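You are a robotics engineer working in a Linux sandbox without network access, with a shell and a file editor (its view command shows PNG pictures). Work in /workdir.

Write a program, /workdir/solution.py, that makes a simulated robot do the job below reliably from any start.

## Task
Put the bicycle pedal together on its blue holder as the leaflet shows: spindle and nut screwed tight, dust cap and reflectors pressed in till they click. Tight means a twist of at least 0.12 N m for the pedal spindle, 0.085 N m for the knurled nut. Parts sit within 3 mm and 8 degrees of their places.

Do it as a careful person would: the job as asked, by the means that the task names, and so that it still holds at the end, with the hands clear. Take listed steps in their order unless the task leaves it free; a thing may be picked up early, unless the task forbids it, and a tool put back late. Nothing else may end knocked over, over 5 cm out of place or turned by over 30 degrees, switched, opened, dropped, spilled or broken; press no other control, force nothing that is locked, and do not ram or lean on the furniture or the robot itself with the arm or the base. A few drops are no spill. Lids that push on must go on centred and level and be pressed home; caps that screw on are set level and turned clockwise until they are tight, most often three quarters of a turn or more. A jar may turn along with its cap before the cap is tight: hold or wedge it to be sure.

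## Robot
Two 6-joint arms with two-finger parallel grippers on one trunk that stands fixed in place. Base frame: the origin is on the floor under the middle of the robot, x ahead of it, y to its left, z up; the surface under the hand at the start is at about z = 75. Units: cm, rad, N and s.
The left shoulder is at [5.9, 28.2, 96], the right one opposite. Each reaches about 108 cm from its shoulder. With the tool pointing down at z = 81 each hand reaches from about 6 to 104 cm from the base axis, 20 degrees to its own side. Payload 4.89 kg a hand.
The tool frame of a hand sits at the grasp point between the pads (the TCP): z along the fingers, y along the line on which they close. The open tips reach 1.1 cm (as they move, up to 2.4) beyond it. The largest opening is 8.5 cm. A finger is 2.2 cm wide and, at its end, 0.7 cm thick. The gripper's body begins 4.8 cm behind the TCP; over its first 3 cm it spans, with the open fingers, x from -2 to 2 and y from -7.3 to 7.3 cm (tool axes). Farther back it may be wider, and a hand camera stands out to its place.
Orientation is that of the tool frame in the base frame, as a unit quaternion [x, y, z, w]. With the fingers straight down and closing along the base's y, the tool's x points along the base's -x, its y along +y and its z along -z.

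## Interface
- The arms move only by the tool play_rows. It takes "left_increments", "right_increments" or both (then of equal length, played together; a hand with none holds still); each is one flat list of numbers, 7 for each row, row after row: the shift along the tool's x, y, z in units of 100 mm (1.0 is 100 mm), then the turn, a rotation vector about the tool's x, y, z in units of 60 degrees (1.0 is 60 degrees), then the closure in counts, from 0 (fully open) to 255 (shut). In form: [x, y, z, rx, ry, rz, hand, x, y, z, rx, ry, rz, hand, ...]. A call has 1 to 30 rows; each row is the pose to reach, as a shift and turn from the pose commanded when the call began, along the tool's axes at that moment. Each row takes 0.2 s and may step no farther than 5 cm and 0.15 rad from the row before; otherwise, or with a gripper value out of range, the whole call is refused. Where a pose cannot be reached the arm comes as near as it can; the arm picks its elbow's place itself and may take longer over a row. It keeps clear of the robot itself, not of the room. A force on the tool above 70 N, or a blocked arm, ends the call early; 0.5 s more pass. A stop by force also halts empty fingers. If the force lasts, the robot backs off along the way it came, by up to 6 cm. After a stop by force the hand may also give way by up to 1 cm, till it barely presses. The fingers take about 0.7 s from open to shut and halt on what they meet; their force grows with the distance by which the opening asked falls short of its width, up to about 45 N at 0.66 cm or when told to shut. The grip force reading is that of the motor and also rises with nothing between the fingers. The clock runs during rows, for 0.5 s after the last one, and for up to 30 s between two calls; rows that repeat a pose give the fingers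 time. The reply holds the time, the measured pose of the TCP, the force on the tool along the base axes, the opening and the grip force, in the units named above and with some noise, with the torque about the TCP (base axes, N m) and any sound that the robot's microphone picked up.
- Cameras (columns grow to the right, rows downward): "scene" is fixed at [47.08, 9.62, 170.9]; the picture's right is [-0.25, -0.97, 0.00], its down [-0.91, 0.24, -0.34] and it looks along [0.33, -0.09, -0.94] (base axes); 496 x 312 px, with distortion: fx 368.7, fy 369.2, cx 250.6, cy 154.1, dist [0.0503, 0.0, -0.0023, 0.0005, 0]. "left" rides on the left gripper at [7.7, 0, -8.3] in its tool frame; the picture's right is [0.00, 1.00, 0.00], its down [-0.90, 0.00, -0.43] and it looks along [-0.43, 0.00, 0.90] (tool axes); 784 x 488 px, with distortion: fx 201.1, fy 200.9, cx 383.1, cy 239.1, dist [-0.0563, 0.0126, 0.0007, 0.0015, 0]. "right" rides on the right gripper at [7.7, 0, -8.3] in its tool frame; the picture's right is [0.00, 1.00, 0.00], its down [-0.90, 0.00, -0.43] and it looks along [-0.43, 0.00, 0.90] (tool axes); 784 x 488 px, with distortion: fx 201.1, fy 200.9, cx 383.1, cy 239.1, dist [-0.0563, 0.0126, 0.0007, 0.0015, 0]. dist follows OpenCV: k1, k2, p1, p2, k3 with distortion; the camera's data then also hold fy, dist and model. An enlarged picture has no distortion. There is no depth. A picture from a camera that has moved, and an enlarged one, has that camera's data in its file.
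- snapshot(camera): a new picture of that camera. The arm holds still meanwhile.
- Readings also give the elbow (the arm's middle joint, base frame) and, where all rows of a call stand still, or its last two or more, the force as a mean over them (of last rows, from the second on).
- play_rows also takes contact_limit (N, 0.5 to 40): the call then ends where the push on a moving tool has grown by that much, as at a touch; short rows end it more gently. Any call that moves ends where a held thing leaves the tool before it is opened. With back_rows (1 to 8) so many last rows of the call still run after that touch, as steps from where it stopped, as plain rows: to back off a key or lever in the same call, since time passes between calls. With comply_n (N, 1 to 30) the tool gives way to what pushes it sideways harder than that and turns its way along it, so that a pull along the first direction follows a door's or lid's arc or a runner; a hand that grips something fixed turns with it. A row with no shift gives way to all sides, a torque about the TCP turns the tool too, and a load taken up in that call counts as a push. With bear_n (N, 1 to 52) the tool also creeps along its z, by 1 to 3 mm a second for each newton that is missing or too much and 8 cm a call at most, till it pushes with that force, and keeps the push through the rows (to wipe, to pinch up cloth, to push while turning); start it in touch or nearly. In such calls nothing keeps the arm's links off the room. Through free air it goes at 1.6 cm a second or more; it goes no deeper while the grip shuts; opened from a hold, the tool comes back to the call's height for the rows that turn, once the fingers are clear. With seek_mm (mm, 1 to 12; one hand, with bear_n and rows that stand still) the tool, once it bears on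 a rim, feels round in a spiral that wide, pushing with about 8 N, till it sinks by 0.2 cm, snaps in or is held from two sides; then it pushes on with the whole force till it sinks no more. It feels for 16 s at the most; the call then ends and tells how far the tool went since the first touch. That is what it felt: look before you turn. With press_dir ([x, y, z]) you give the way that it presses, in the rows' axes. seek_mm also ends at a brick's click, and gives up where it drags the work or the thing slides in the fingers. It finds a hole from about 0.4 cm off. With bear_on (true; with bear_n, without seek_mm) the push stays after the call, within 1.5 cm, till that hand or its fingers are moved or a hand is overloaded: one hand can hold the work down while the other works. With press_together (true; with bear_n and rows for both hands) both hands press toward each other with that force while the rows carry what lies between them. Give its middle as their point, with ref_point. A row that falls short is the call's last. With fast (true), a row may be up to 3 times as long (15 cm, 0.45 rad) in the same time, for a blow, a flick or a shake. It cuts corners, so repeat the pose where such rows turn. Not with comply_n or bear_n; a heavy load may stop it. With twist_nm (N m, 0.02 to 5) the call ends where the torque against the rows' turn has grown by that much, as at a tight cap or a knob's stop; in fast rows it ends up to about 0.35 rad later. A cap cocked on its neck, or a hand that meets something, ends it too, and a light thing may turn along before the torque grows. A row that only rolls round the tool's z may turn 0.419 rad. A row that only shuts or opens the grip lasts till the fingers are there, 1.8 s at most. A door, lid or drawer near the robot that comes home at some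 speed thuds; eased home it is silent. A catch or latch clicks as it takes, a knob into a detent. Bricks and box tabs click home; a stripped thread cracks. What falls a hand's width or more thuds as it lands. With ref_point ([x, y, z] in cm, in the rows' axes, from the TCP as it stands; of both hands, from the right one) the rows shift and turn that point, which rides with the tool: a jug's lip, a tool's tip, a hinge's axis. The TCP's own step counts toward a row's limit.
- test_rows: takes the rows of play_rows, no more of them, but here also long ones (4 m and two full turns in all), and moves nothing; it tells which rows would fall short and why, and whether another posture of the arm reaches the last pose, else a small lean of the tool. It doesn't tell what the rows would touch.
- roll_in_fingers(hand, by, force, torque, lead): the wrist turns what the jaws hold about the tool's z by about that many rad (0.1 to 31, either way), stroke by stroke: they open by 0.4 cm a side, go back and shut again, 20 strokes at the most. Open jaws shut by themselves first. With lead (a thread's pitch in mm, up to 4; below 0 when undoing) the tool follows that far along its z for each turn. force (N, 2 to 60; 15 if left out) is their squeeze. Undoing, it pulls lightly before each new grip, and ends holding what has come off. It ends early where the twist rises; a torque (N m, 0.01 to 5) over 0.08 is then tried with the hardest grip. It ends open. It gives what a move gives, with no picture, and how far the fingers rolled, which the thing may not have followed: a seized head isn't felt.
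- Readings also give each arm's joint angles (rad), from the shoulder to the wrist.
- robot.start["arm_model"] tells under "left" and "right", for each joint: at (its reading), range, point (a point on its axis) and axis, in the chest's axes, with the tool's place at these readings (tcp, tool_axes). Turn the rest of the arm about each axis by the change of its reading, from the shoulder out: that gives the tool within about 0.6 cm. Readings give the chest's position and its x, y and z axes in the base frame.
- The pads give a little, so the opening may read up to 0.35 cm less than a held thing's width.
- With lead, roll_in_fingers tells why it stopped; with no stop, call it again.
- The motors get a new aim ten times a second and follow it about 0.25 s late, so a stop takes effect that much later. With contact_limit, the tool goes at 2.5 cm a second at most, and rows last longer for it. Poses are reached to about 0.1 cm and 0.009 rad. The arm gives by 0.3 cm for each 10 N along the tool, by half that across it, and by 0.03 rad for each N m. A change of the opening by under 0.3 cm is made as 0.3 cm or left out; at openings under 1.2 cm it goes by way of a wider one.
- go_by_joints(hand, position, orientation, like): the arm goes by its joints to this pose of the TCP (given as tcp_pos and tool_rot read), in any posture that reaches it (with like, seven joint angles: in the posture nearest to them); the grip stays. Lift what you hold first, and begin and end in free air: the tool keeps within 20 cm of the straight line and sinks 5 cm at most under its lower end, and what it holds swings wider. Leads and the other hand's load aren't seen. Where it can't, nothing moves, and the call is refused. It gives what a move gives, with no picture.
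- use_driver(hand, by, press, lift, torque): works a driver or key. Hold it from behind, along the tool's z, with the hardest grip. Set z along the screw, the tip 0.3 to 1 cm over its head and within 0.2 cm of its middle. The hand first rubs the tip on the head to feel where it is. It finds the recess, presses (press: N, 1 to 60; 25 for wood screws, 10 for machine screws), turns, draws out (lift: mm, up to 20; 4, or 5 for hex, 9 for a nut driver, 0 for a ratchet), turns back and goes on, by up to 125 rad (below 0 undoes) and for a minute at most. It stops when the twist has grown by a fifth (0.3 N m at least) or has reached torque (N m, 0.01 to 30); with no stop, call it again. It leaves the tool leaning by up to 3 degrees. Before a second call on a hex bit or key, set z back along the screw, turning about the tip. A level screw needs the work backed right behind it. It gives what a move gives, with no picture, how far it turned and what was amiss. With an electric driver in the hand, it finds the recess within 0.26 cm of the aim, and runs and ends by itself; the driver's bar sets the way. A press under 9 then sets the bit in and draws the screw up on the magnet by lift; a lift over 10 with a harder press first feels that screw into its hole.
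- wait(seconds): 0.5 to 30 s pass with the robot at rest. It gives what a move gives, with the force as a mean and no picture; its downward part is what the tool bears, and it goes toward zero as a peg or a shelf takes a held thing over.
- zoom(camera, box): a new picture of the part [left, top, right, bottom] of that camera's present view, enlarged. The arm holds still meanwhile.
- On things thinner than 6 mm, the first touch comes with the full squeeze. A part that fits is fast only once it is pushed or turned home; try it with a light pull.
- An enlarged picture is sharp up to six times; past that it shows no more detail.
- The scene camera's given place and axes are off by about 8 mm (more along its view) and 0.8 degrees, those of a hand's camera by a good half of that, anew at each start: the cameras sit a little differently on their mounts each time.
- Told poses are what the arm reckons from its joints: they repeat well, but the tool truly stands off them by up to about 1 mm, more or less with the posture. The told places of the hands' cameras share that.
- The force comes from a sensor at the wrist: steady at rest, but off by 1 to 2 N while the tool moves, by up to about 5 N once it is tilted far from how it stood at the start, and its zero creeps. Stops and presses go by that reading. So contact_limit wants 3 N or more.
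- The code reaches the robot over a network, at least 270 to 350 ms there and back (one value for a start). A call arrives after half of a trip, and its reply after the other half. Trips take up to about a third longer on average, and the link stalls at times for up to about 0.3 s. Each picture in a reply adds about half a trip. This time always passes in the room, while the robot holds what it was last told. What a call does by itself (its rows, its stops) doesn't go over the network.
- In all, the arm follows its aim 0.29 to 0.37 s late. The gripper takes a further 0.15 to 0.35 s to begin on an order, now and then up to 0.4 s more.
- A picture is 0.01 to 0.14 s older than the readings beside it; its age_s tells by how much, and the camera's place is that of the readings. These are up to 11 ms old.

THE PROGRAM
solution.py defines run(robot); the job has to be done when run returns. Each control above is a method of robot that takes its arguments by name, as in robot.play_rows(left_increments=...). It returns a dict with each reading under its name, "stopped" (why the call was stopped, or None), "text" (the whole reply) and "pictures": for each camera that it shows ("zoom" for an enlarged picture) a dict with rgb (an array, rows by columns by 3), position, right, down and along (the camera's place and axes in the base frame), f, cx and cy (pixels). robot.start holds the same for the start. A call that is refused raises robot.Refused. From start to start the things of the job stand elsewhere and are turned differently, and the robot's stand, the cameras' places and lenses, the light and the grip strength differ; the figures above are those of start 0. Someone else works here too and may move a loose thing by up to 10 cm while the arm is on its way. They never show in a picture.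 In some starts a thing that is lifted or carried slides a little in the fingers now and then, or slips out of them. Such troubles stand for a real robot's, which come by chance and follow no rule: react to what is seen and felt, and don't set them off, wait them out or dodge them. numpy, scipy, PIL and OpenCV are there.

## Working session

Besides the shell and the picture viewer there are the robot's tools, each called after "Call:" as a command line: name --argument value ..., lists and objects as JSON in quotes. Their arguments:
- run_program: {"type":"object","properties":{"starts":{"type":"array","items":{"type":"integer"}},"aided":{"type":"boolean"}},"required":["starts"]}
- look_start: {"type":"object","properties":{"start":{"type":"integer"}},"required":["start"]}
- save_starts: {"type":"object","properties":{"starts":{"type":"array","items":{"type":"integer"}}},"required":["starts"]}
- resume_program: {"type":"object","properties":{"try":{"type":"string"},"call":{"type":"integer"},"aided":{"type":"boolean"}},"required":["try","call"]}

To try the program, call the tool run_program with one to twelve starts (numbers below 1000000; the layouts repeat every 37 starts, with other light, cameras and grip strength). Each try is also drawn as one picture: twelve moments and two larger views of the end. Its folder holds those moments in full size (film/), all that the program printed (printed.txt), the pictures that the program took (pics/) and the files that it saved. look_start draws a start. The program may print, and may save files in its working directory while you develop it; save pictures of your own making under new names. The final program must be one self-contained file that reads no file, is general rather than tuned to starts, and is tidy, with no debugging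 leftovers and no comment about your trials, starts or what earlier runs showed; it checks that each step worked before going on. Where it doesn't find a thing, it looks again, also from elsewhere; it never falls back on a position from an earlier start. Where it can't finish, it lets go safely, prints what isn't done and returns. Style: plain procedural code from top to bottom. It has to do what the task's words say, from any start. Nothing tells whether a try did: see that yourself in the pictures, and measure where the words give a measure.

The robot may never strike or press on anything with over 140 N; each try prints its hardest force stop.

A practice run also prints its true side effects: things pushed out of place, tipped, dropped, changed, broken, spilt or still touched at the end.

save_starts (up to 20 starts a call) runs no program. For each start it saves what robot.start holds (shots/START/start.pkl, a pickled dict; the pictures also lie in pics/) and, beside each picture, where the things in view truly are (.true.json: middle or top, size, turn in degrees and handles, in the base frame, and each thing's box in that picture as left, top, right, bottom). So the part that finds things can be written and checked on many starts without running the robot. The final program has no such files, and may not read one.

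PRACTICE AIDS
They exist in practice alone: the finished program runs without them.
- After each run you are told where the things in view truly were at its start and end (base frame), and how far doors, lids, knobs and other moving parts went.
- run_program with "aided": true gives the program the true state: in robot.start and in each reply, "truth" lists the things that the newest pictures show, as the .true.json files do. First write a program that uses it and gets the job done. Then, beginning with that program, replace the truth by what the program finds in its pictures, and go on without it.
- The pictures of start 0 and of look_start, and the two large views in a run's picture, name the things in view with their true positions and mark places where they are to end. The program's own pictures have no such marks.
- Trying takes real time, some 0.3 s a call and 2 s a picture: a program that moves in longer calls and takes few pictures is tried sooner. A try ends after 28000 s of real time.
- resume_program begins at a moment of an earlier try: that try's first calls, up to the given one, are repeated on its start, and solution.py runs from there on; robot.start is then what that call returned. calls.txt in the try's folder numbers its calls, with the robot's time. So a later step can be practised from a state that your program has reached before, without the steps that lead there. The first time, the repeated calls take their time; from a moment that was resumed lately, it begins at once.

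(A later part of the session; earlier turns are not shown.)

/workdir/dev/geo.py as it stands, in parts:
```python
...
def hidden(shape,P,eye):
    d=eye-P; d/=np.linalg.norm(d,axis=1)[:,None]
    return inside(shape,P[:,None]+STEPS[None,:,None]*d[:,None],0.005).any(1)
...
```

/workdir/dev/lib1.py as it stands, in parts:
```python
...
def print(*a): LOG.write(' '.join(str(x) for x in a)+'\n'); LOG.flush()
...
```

View /workdir/runs/046_start35/film.png

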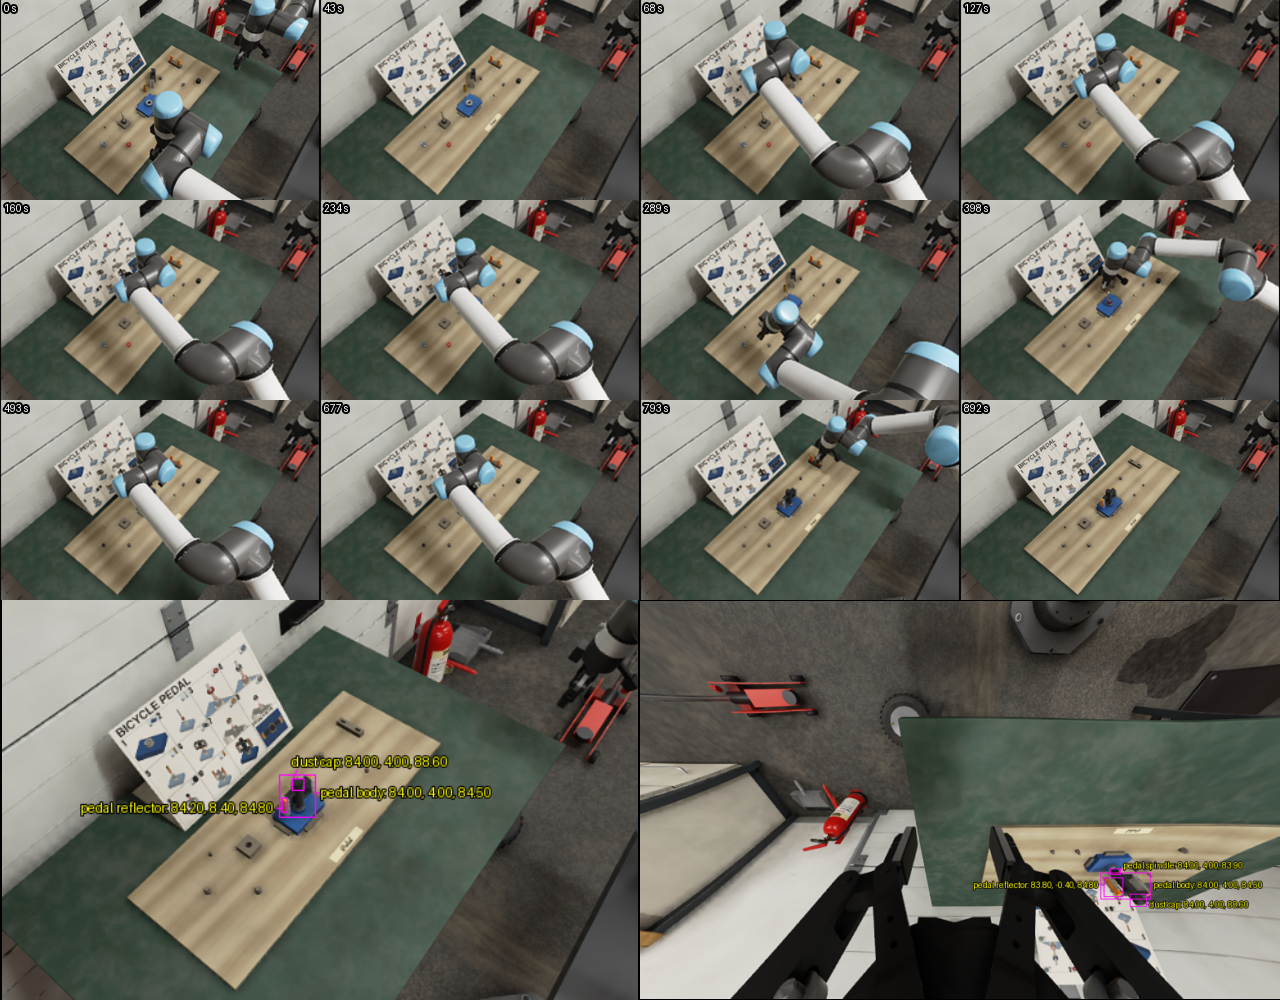

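```bash
cd /workdir; cat > /tmp/chk.py <<'E'
import glob,sys,os
from PIL import Image,ImageDraw
def sheet(rows,out,w=150):
    n=max(len(r[1]) for r in rows); cols=min(n,12)
    H=sum((len(r[1])+cols-1)//cols for r in rows)
    im=Image.new('RGB',(cols*w,H*w)); d=ImageDraw.Draw(im); y=0
    for tag,fs in rows:
        for i,f in enumerate(fs):
            t=Image.open(f).convert('RGB'); t.thumbnail((w,w)); x0,y0=(i%cols)*w,(y+i//cols)*w
            im.paste(t,(x0,y0)); d.text((x0+2,y0+2),f'{tag} {os.path.basename(f)[:3]}',fill='yellow')
        y+=(len(fs)+cols-1)//cols
    im.save(out)
P=lambda s:sorted(glob.glob(f'runs/046_start{s}/pics/*zoom*.png'))
for s in (30,31,32,33,34,35,36,242,204,100): print(s,len(P(s)))
sheet([(s,P(s)[38:74]) for s in (35,100,36)],'/tmp/hidden.png')
sheet([(204,P(204)[18:])],'/tmp/204.png')
E
python3 /tmp/chk.py
```

```text
30 75
31 82
32 74
33 74
34 74
35 77
36 76
242 90
204 91
100 82
```

View /tmp/hidden.png

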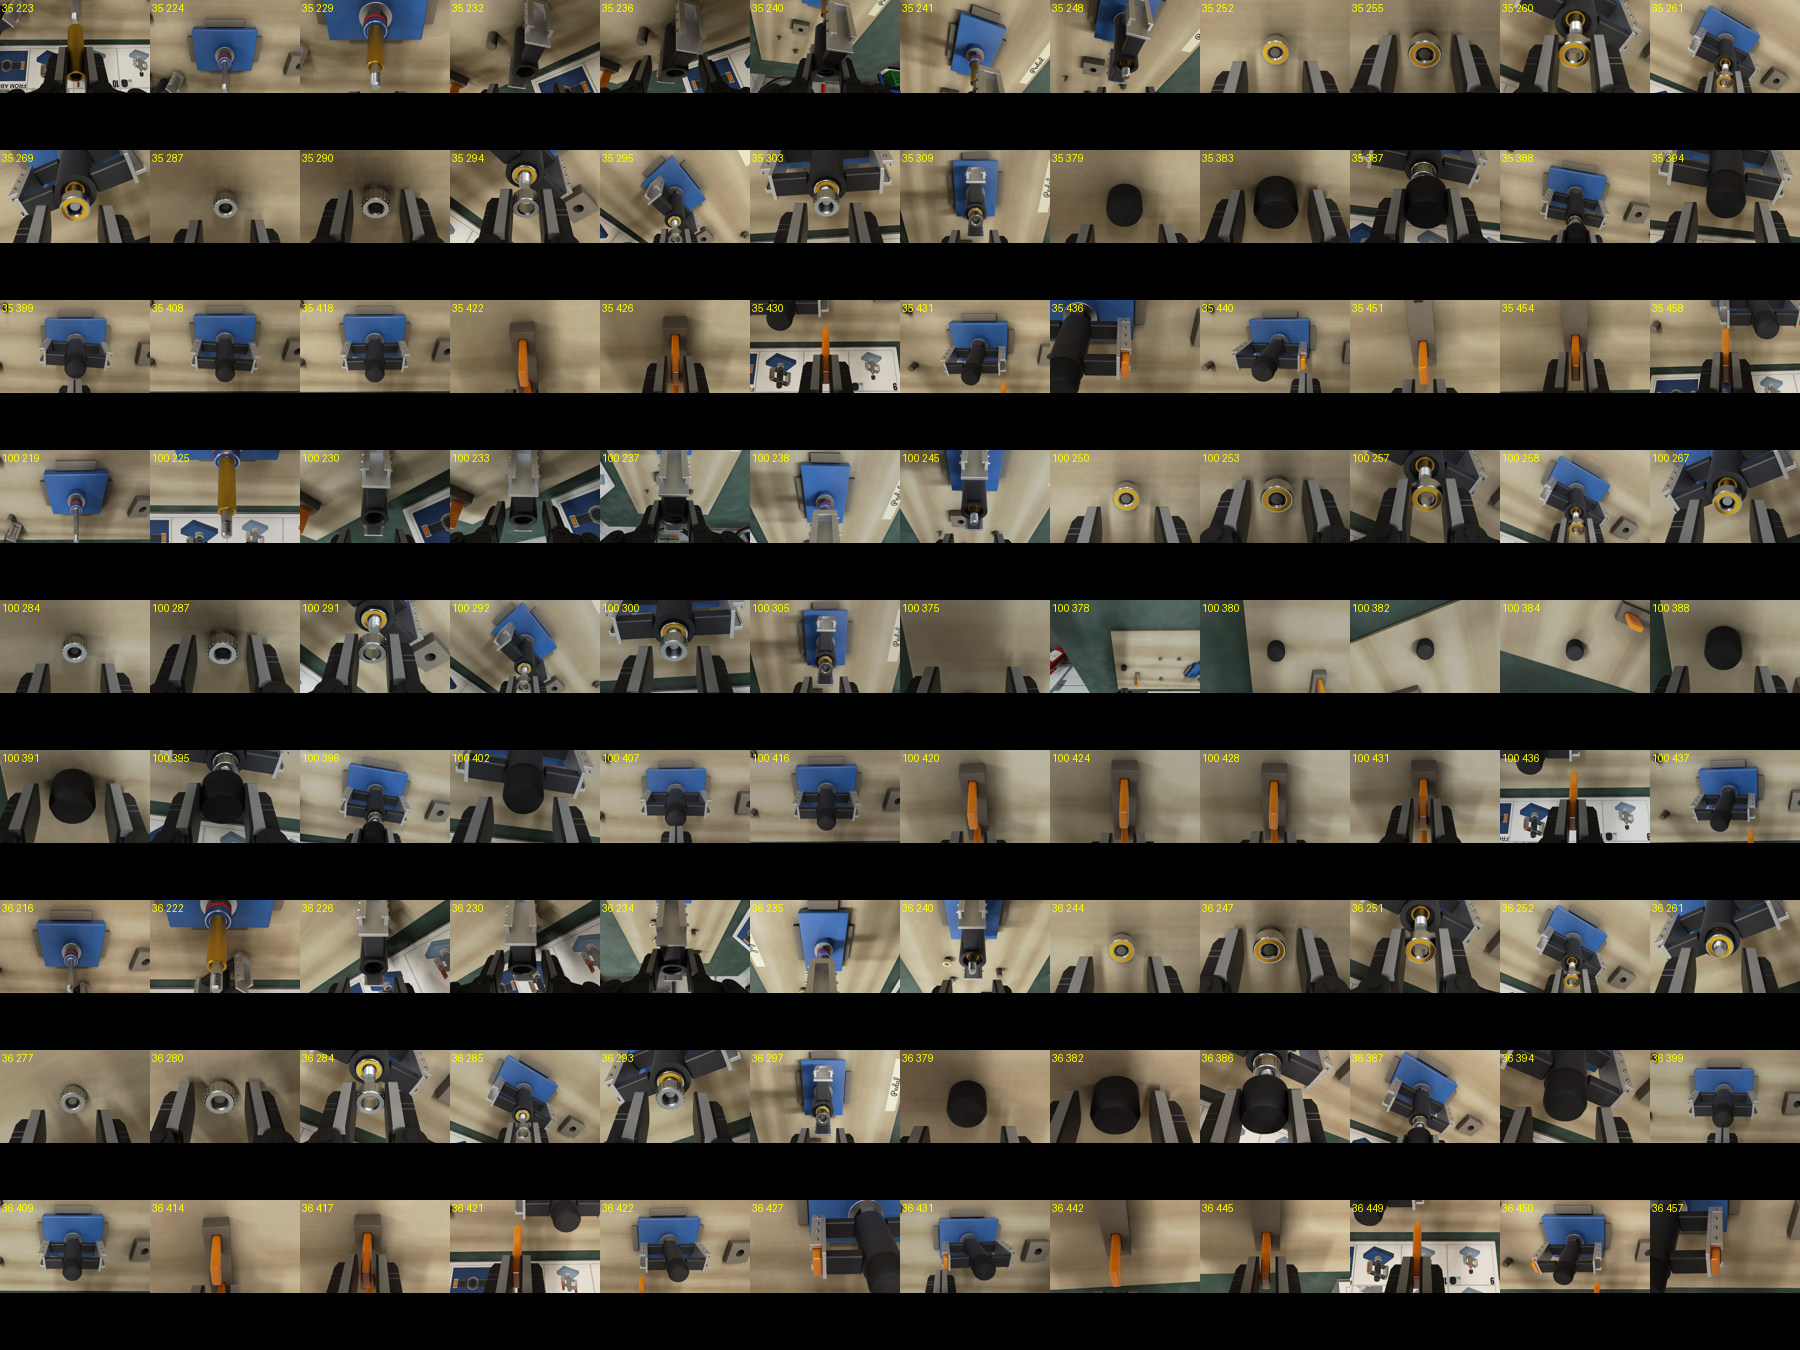

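View /tmp/204.png

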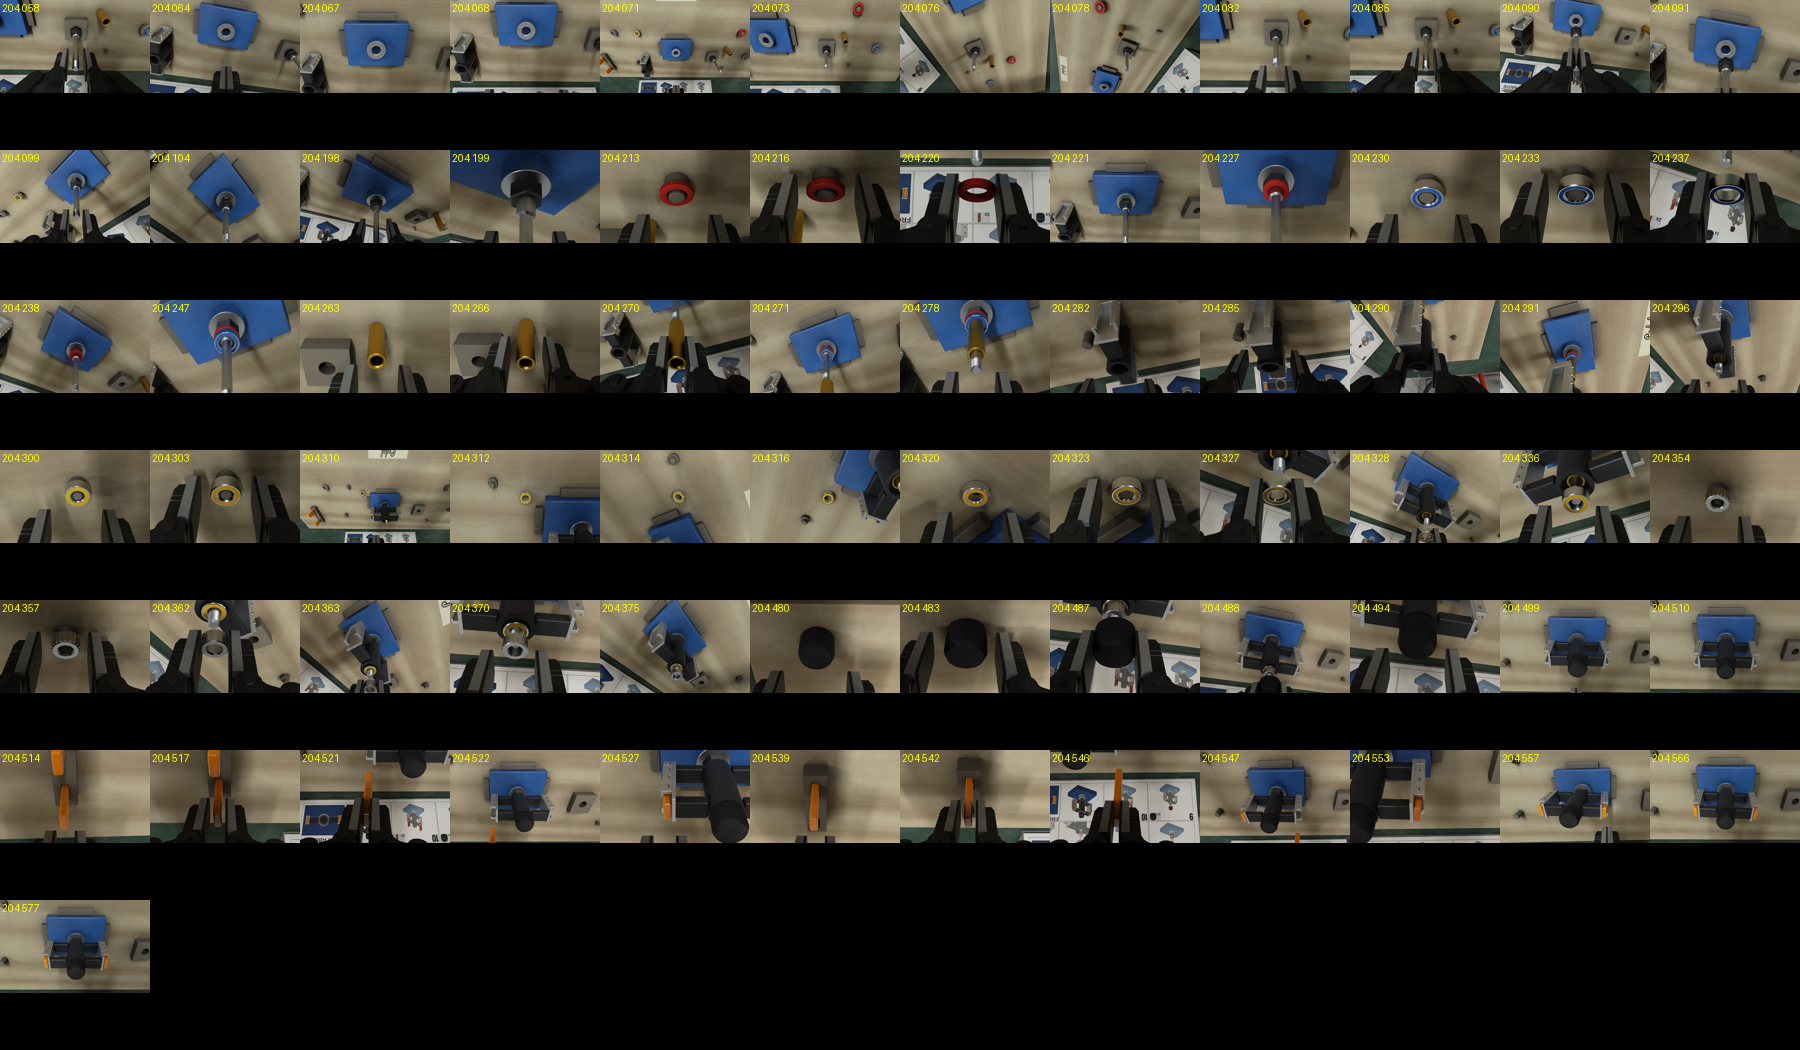

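```bash
cd /workdir; sed -i '/^for s in/,$d' /tmp/chk.py; cat >> /tmp/chk.py <<'E'
sheet([(s,P(s)[16:]) for s in (31,242)],'/tmp/rest.png')
E
python3 /tmp/chk.py; cmp solution.py runs/046_start30/solution.py && echo unchanged; grep -nE "open\(|#DEV|truth|note\(" solution.py
```

```text
unchanged
```

View /tmp/rest.png

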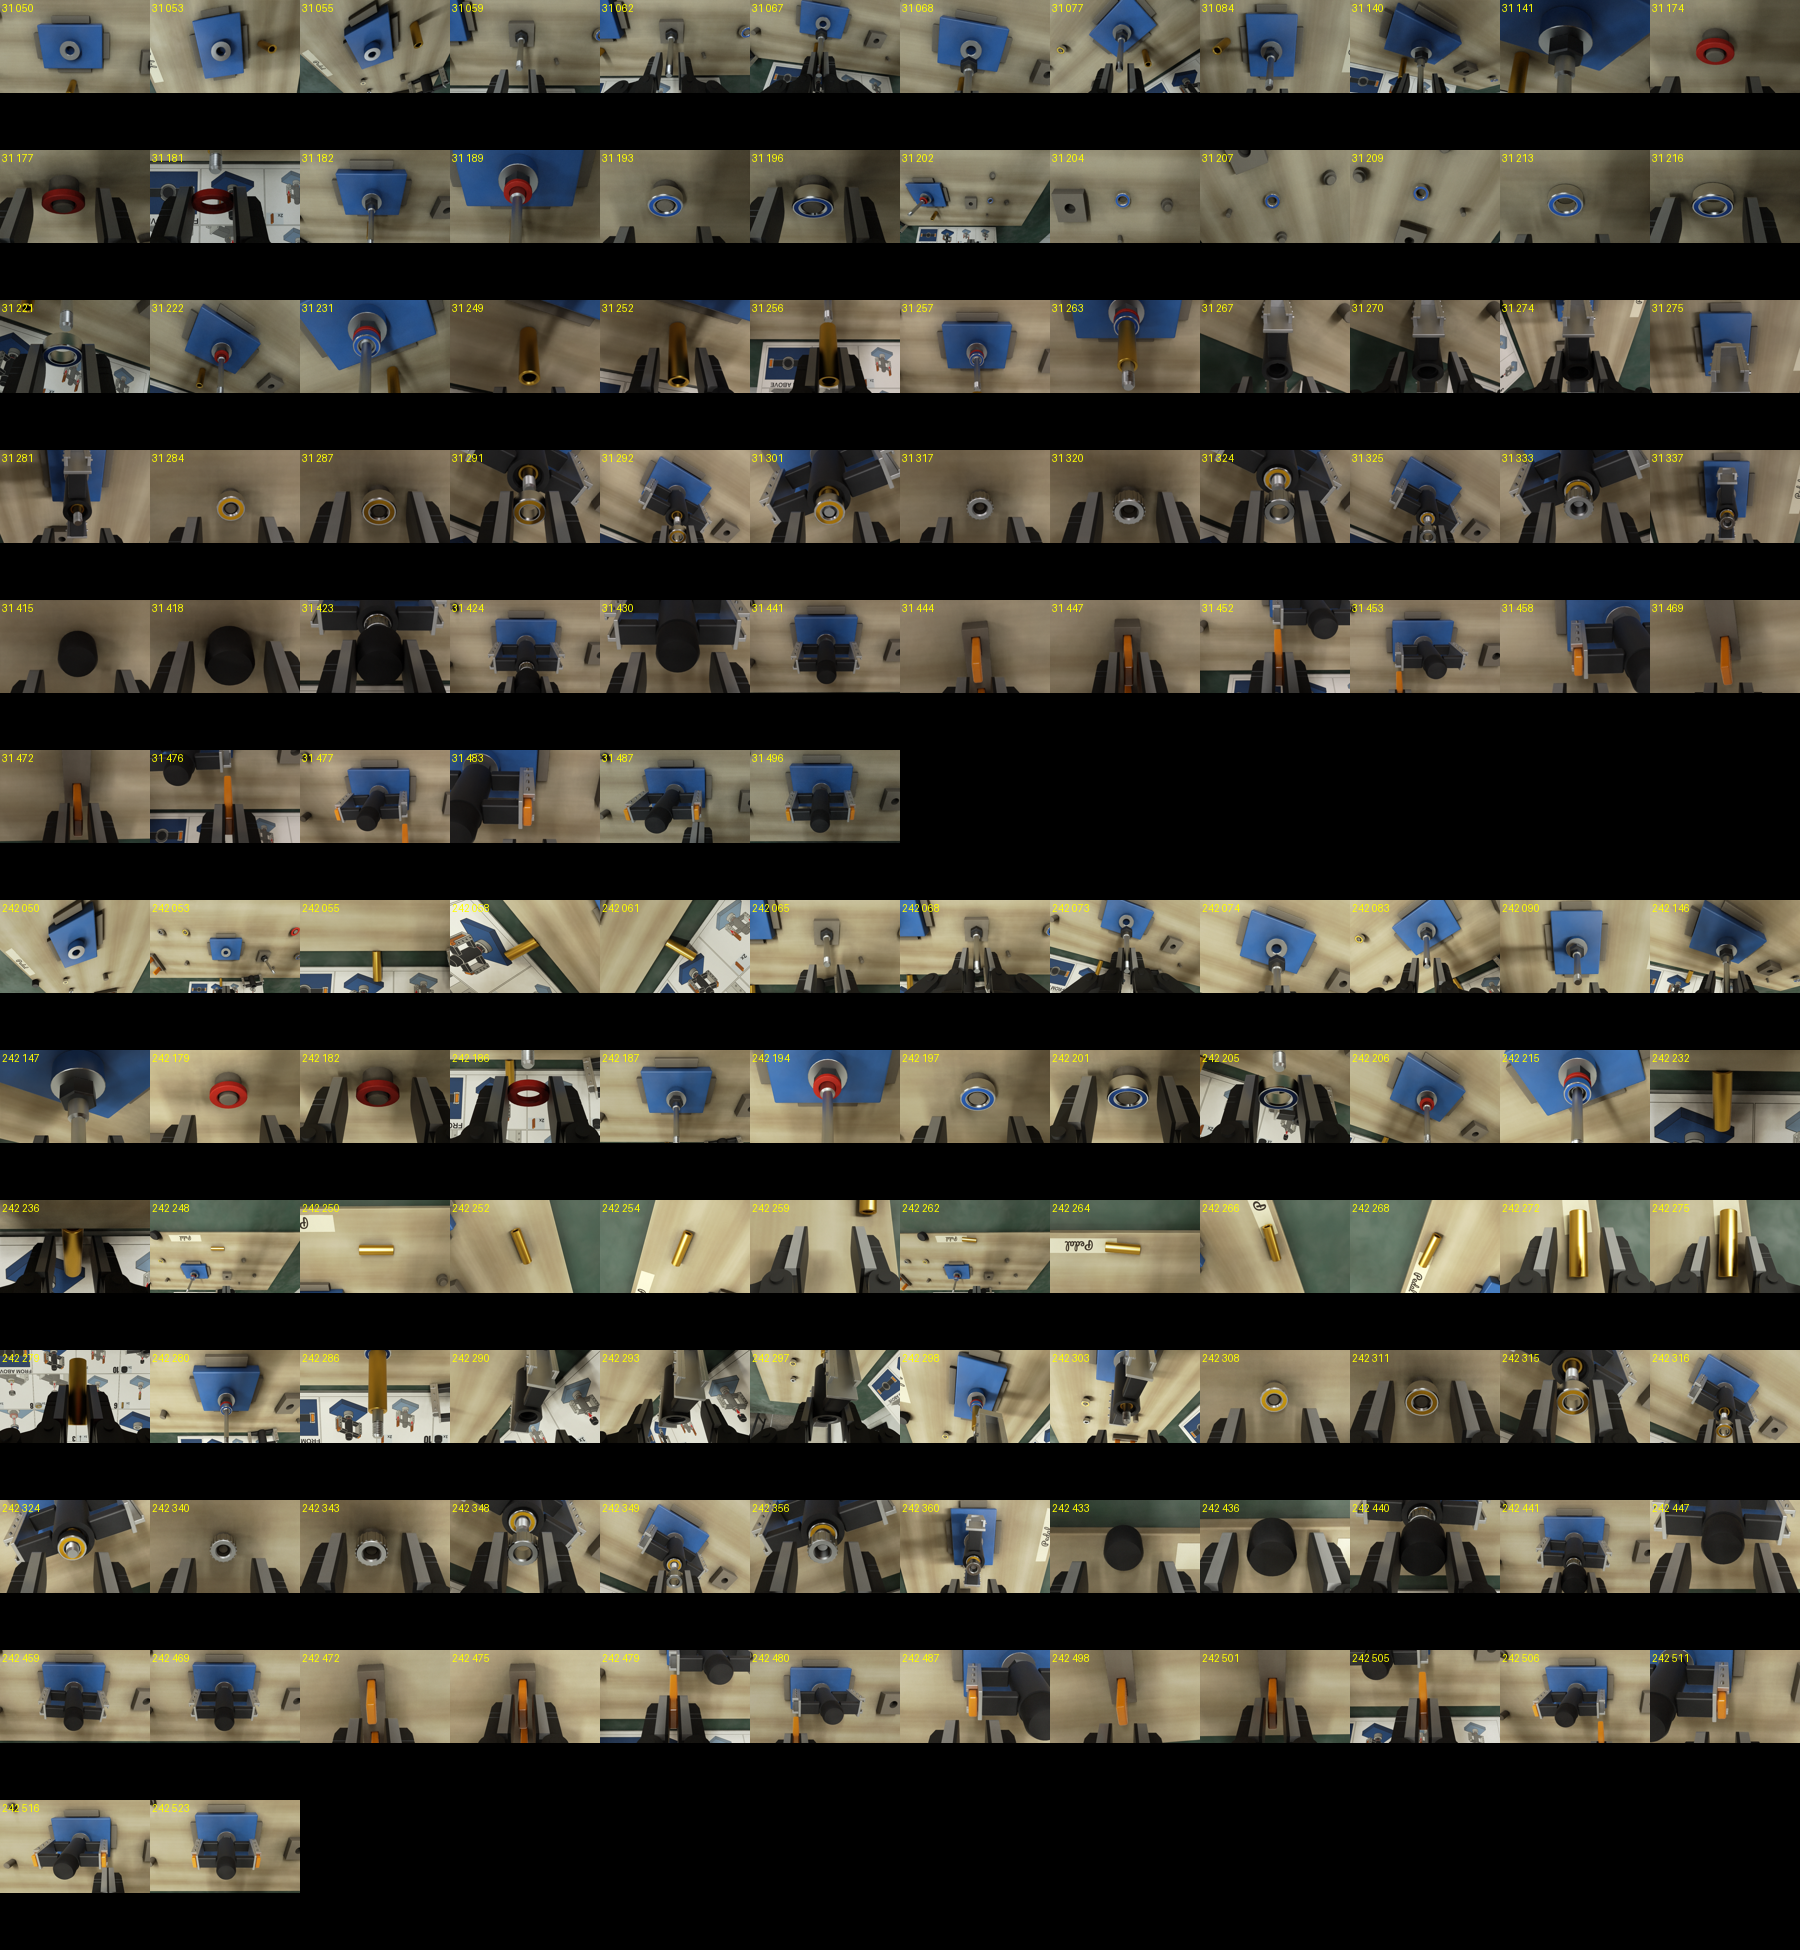

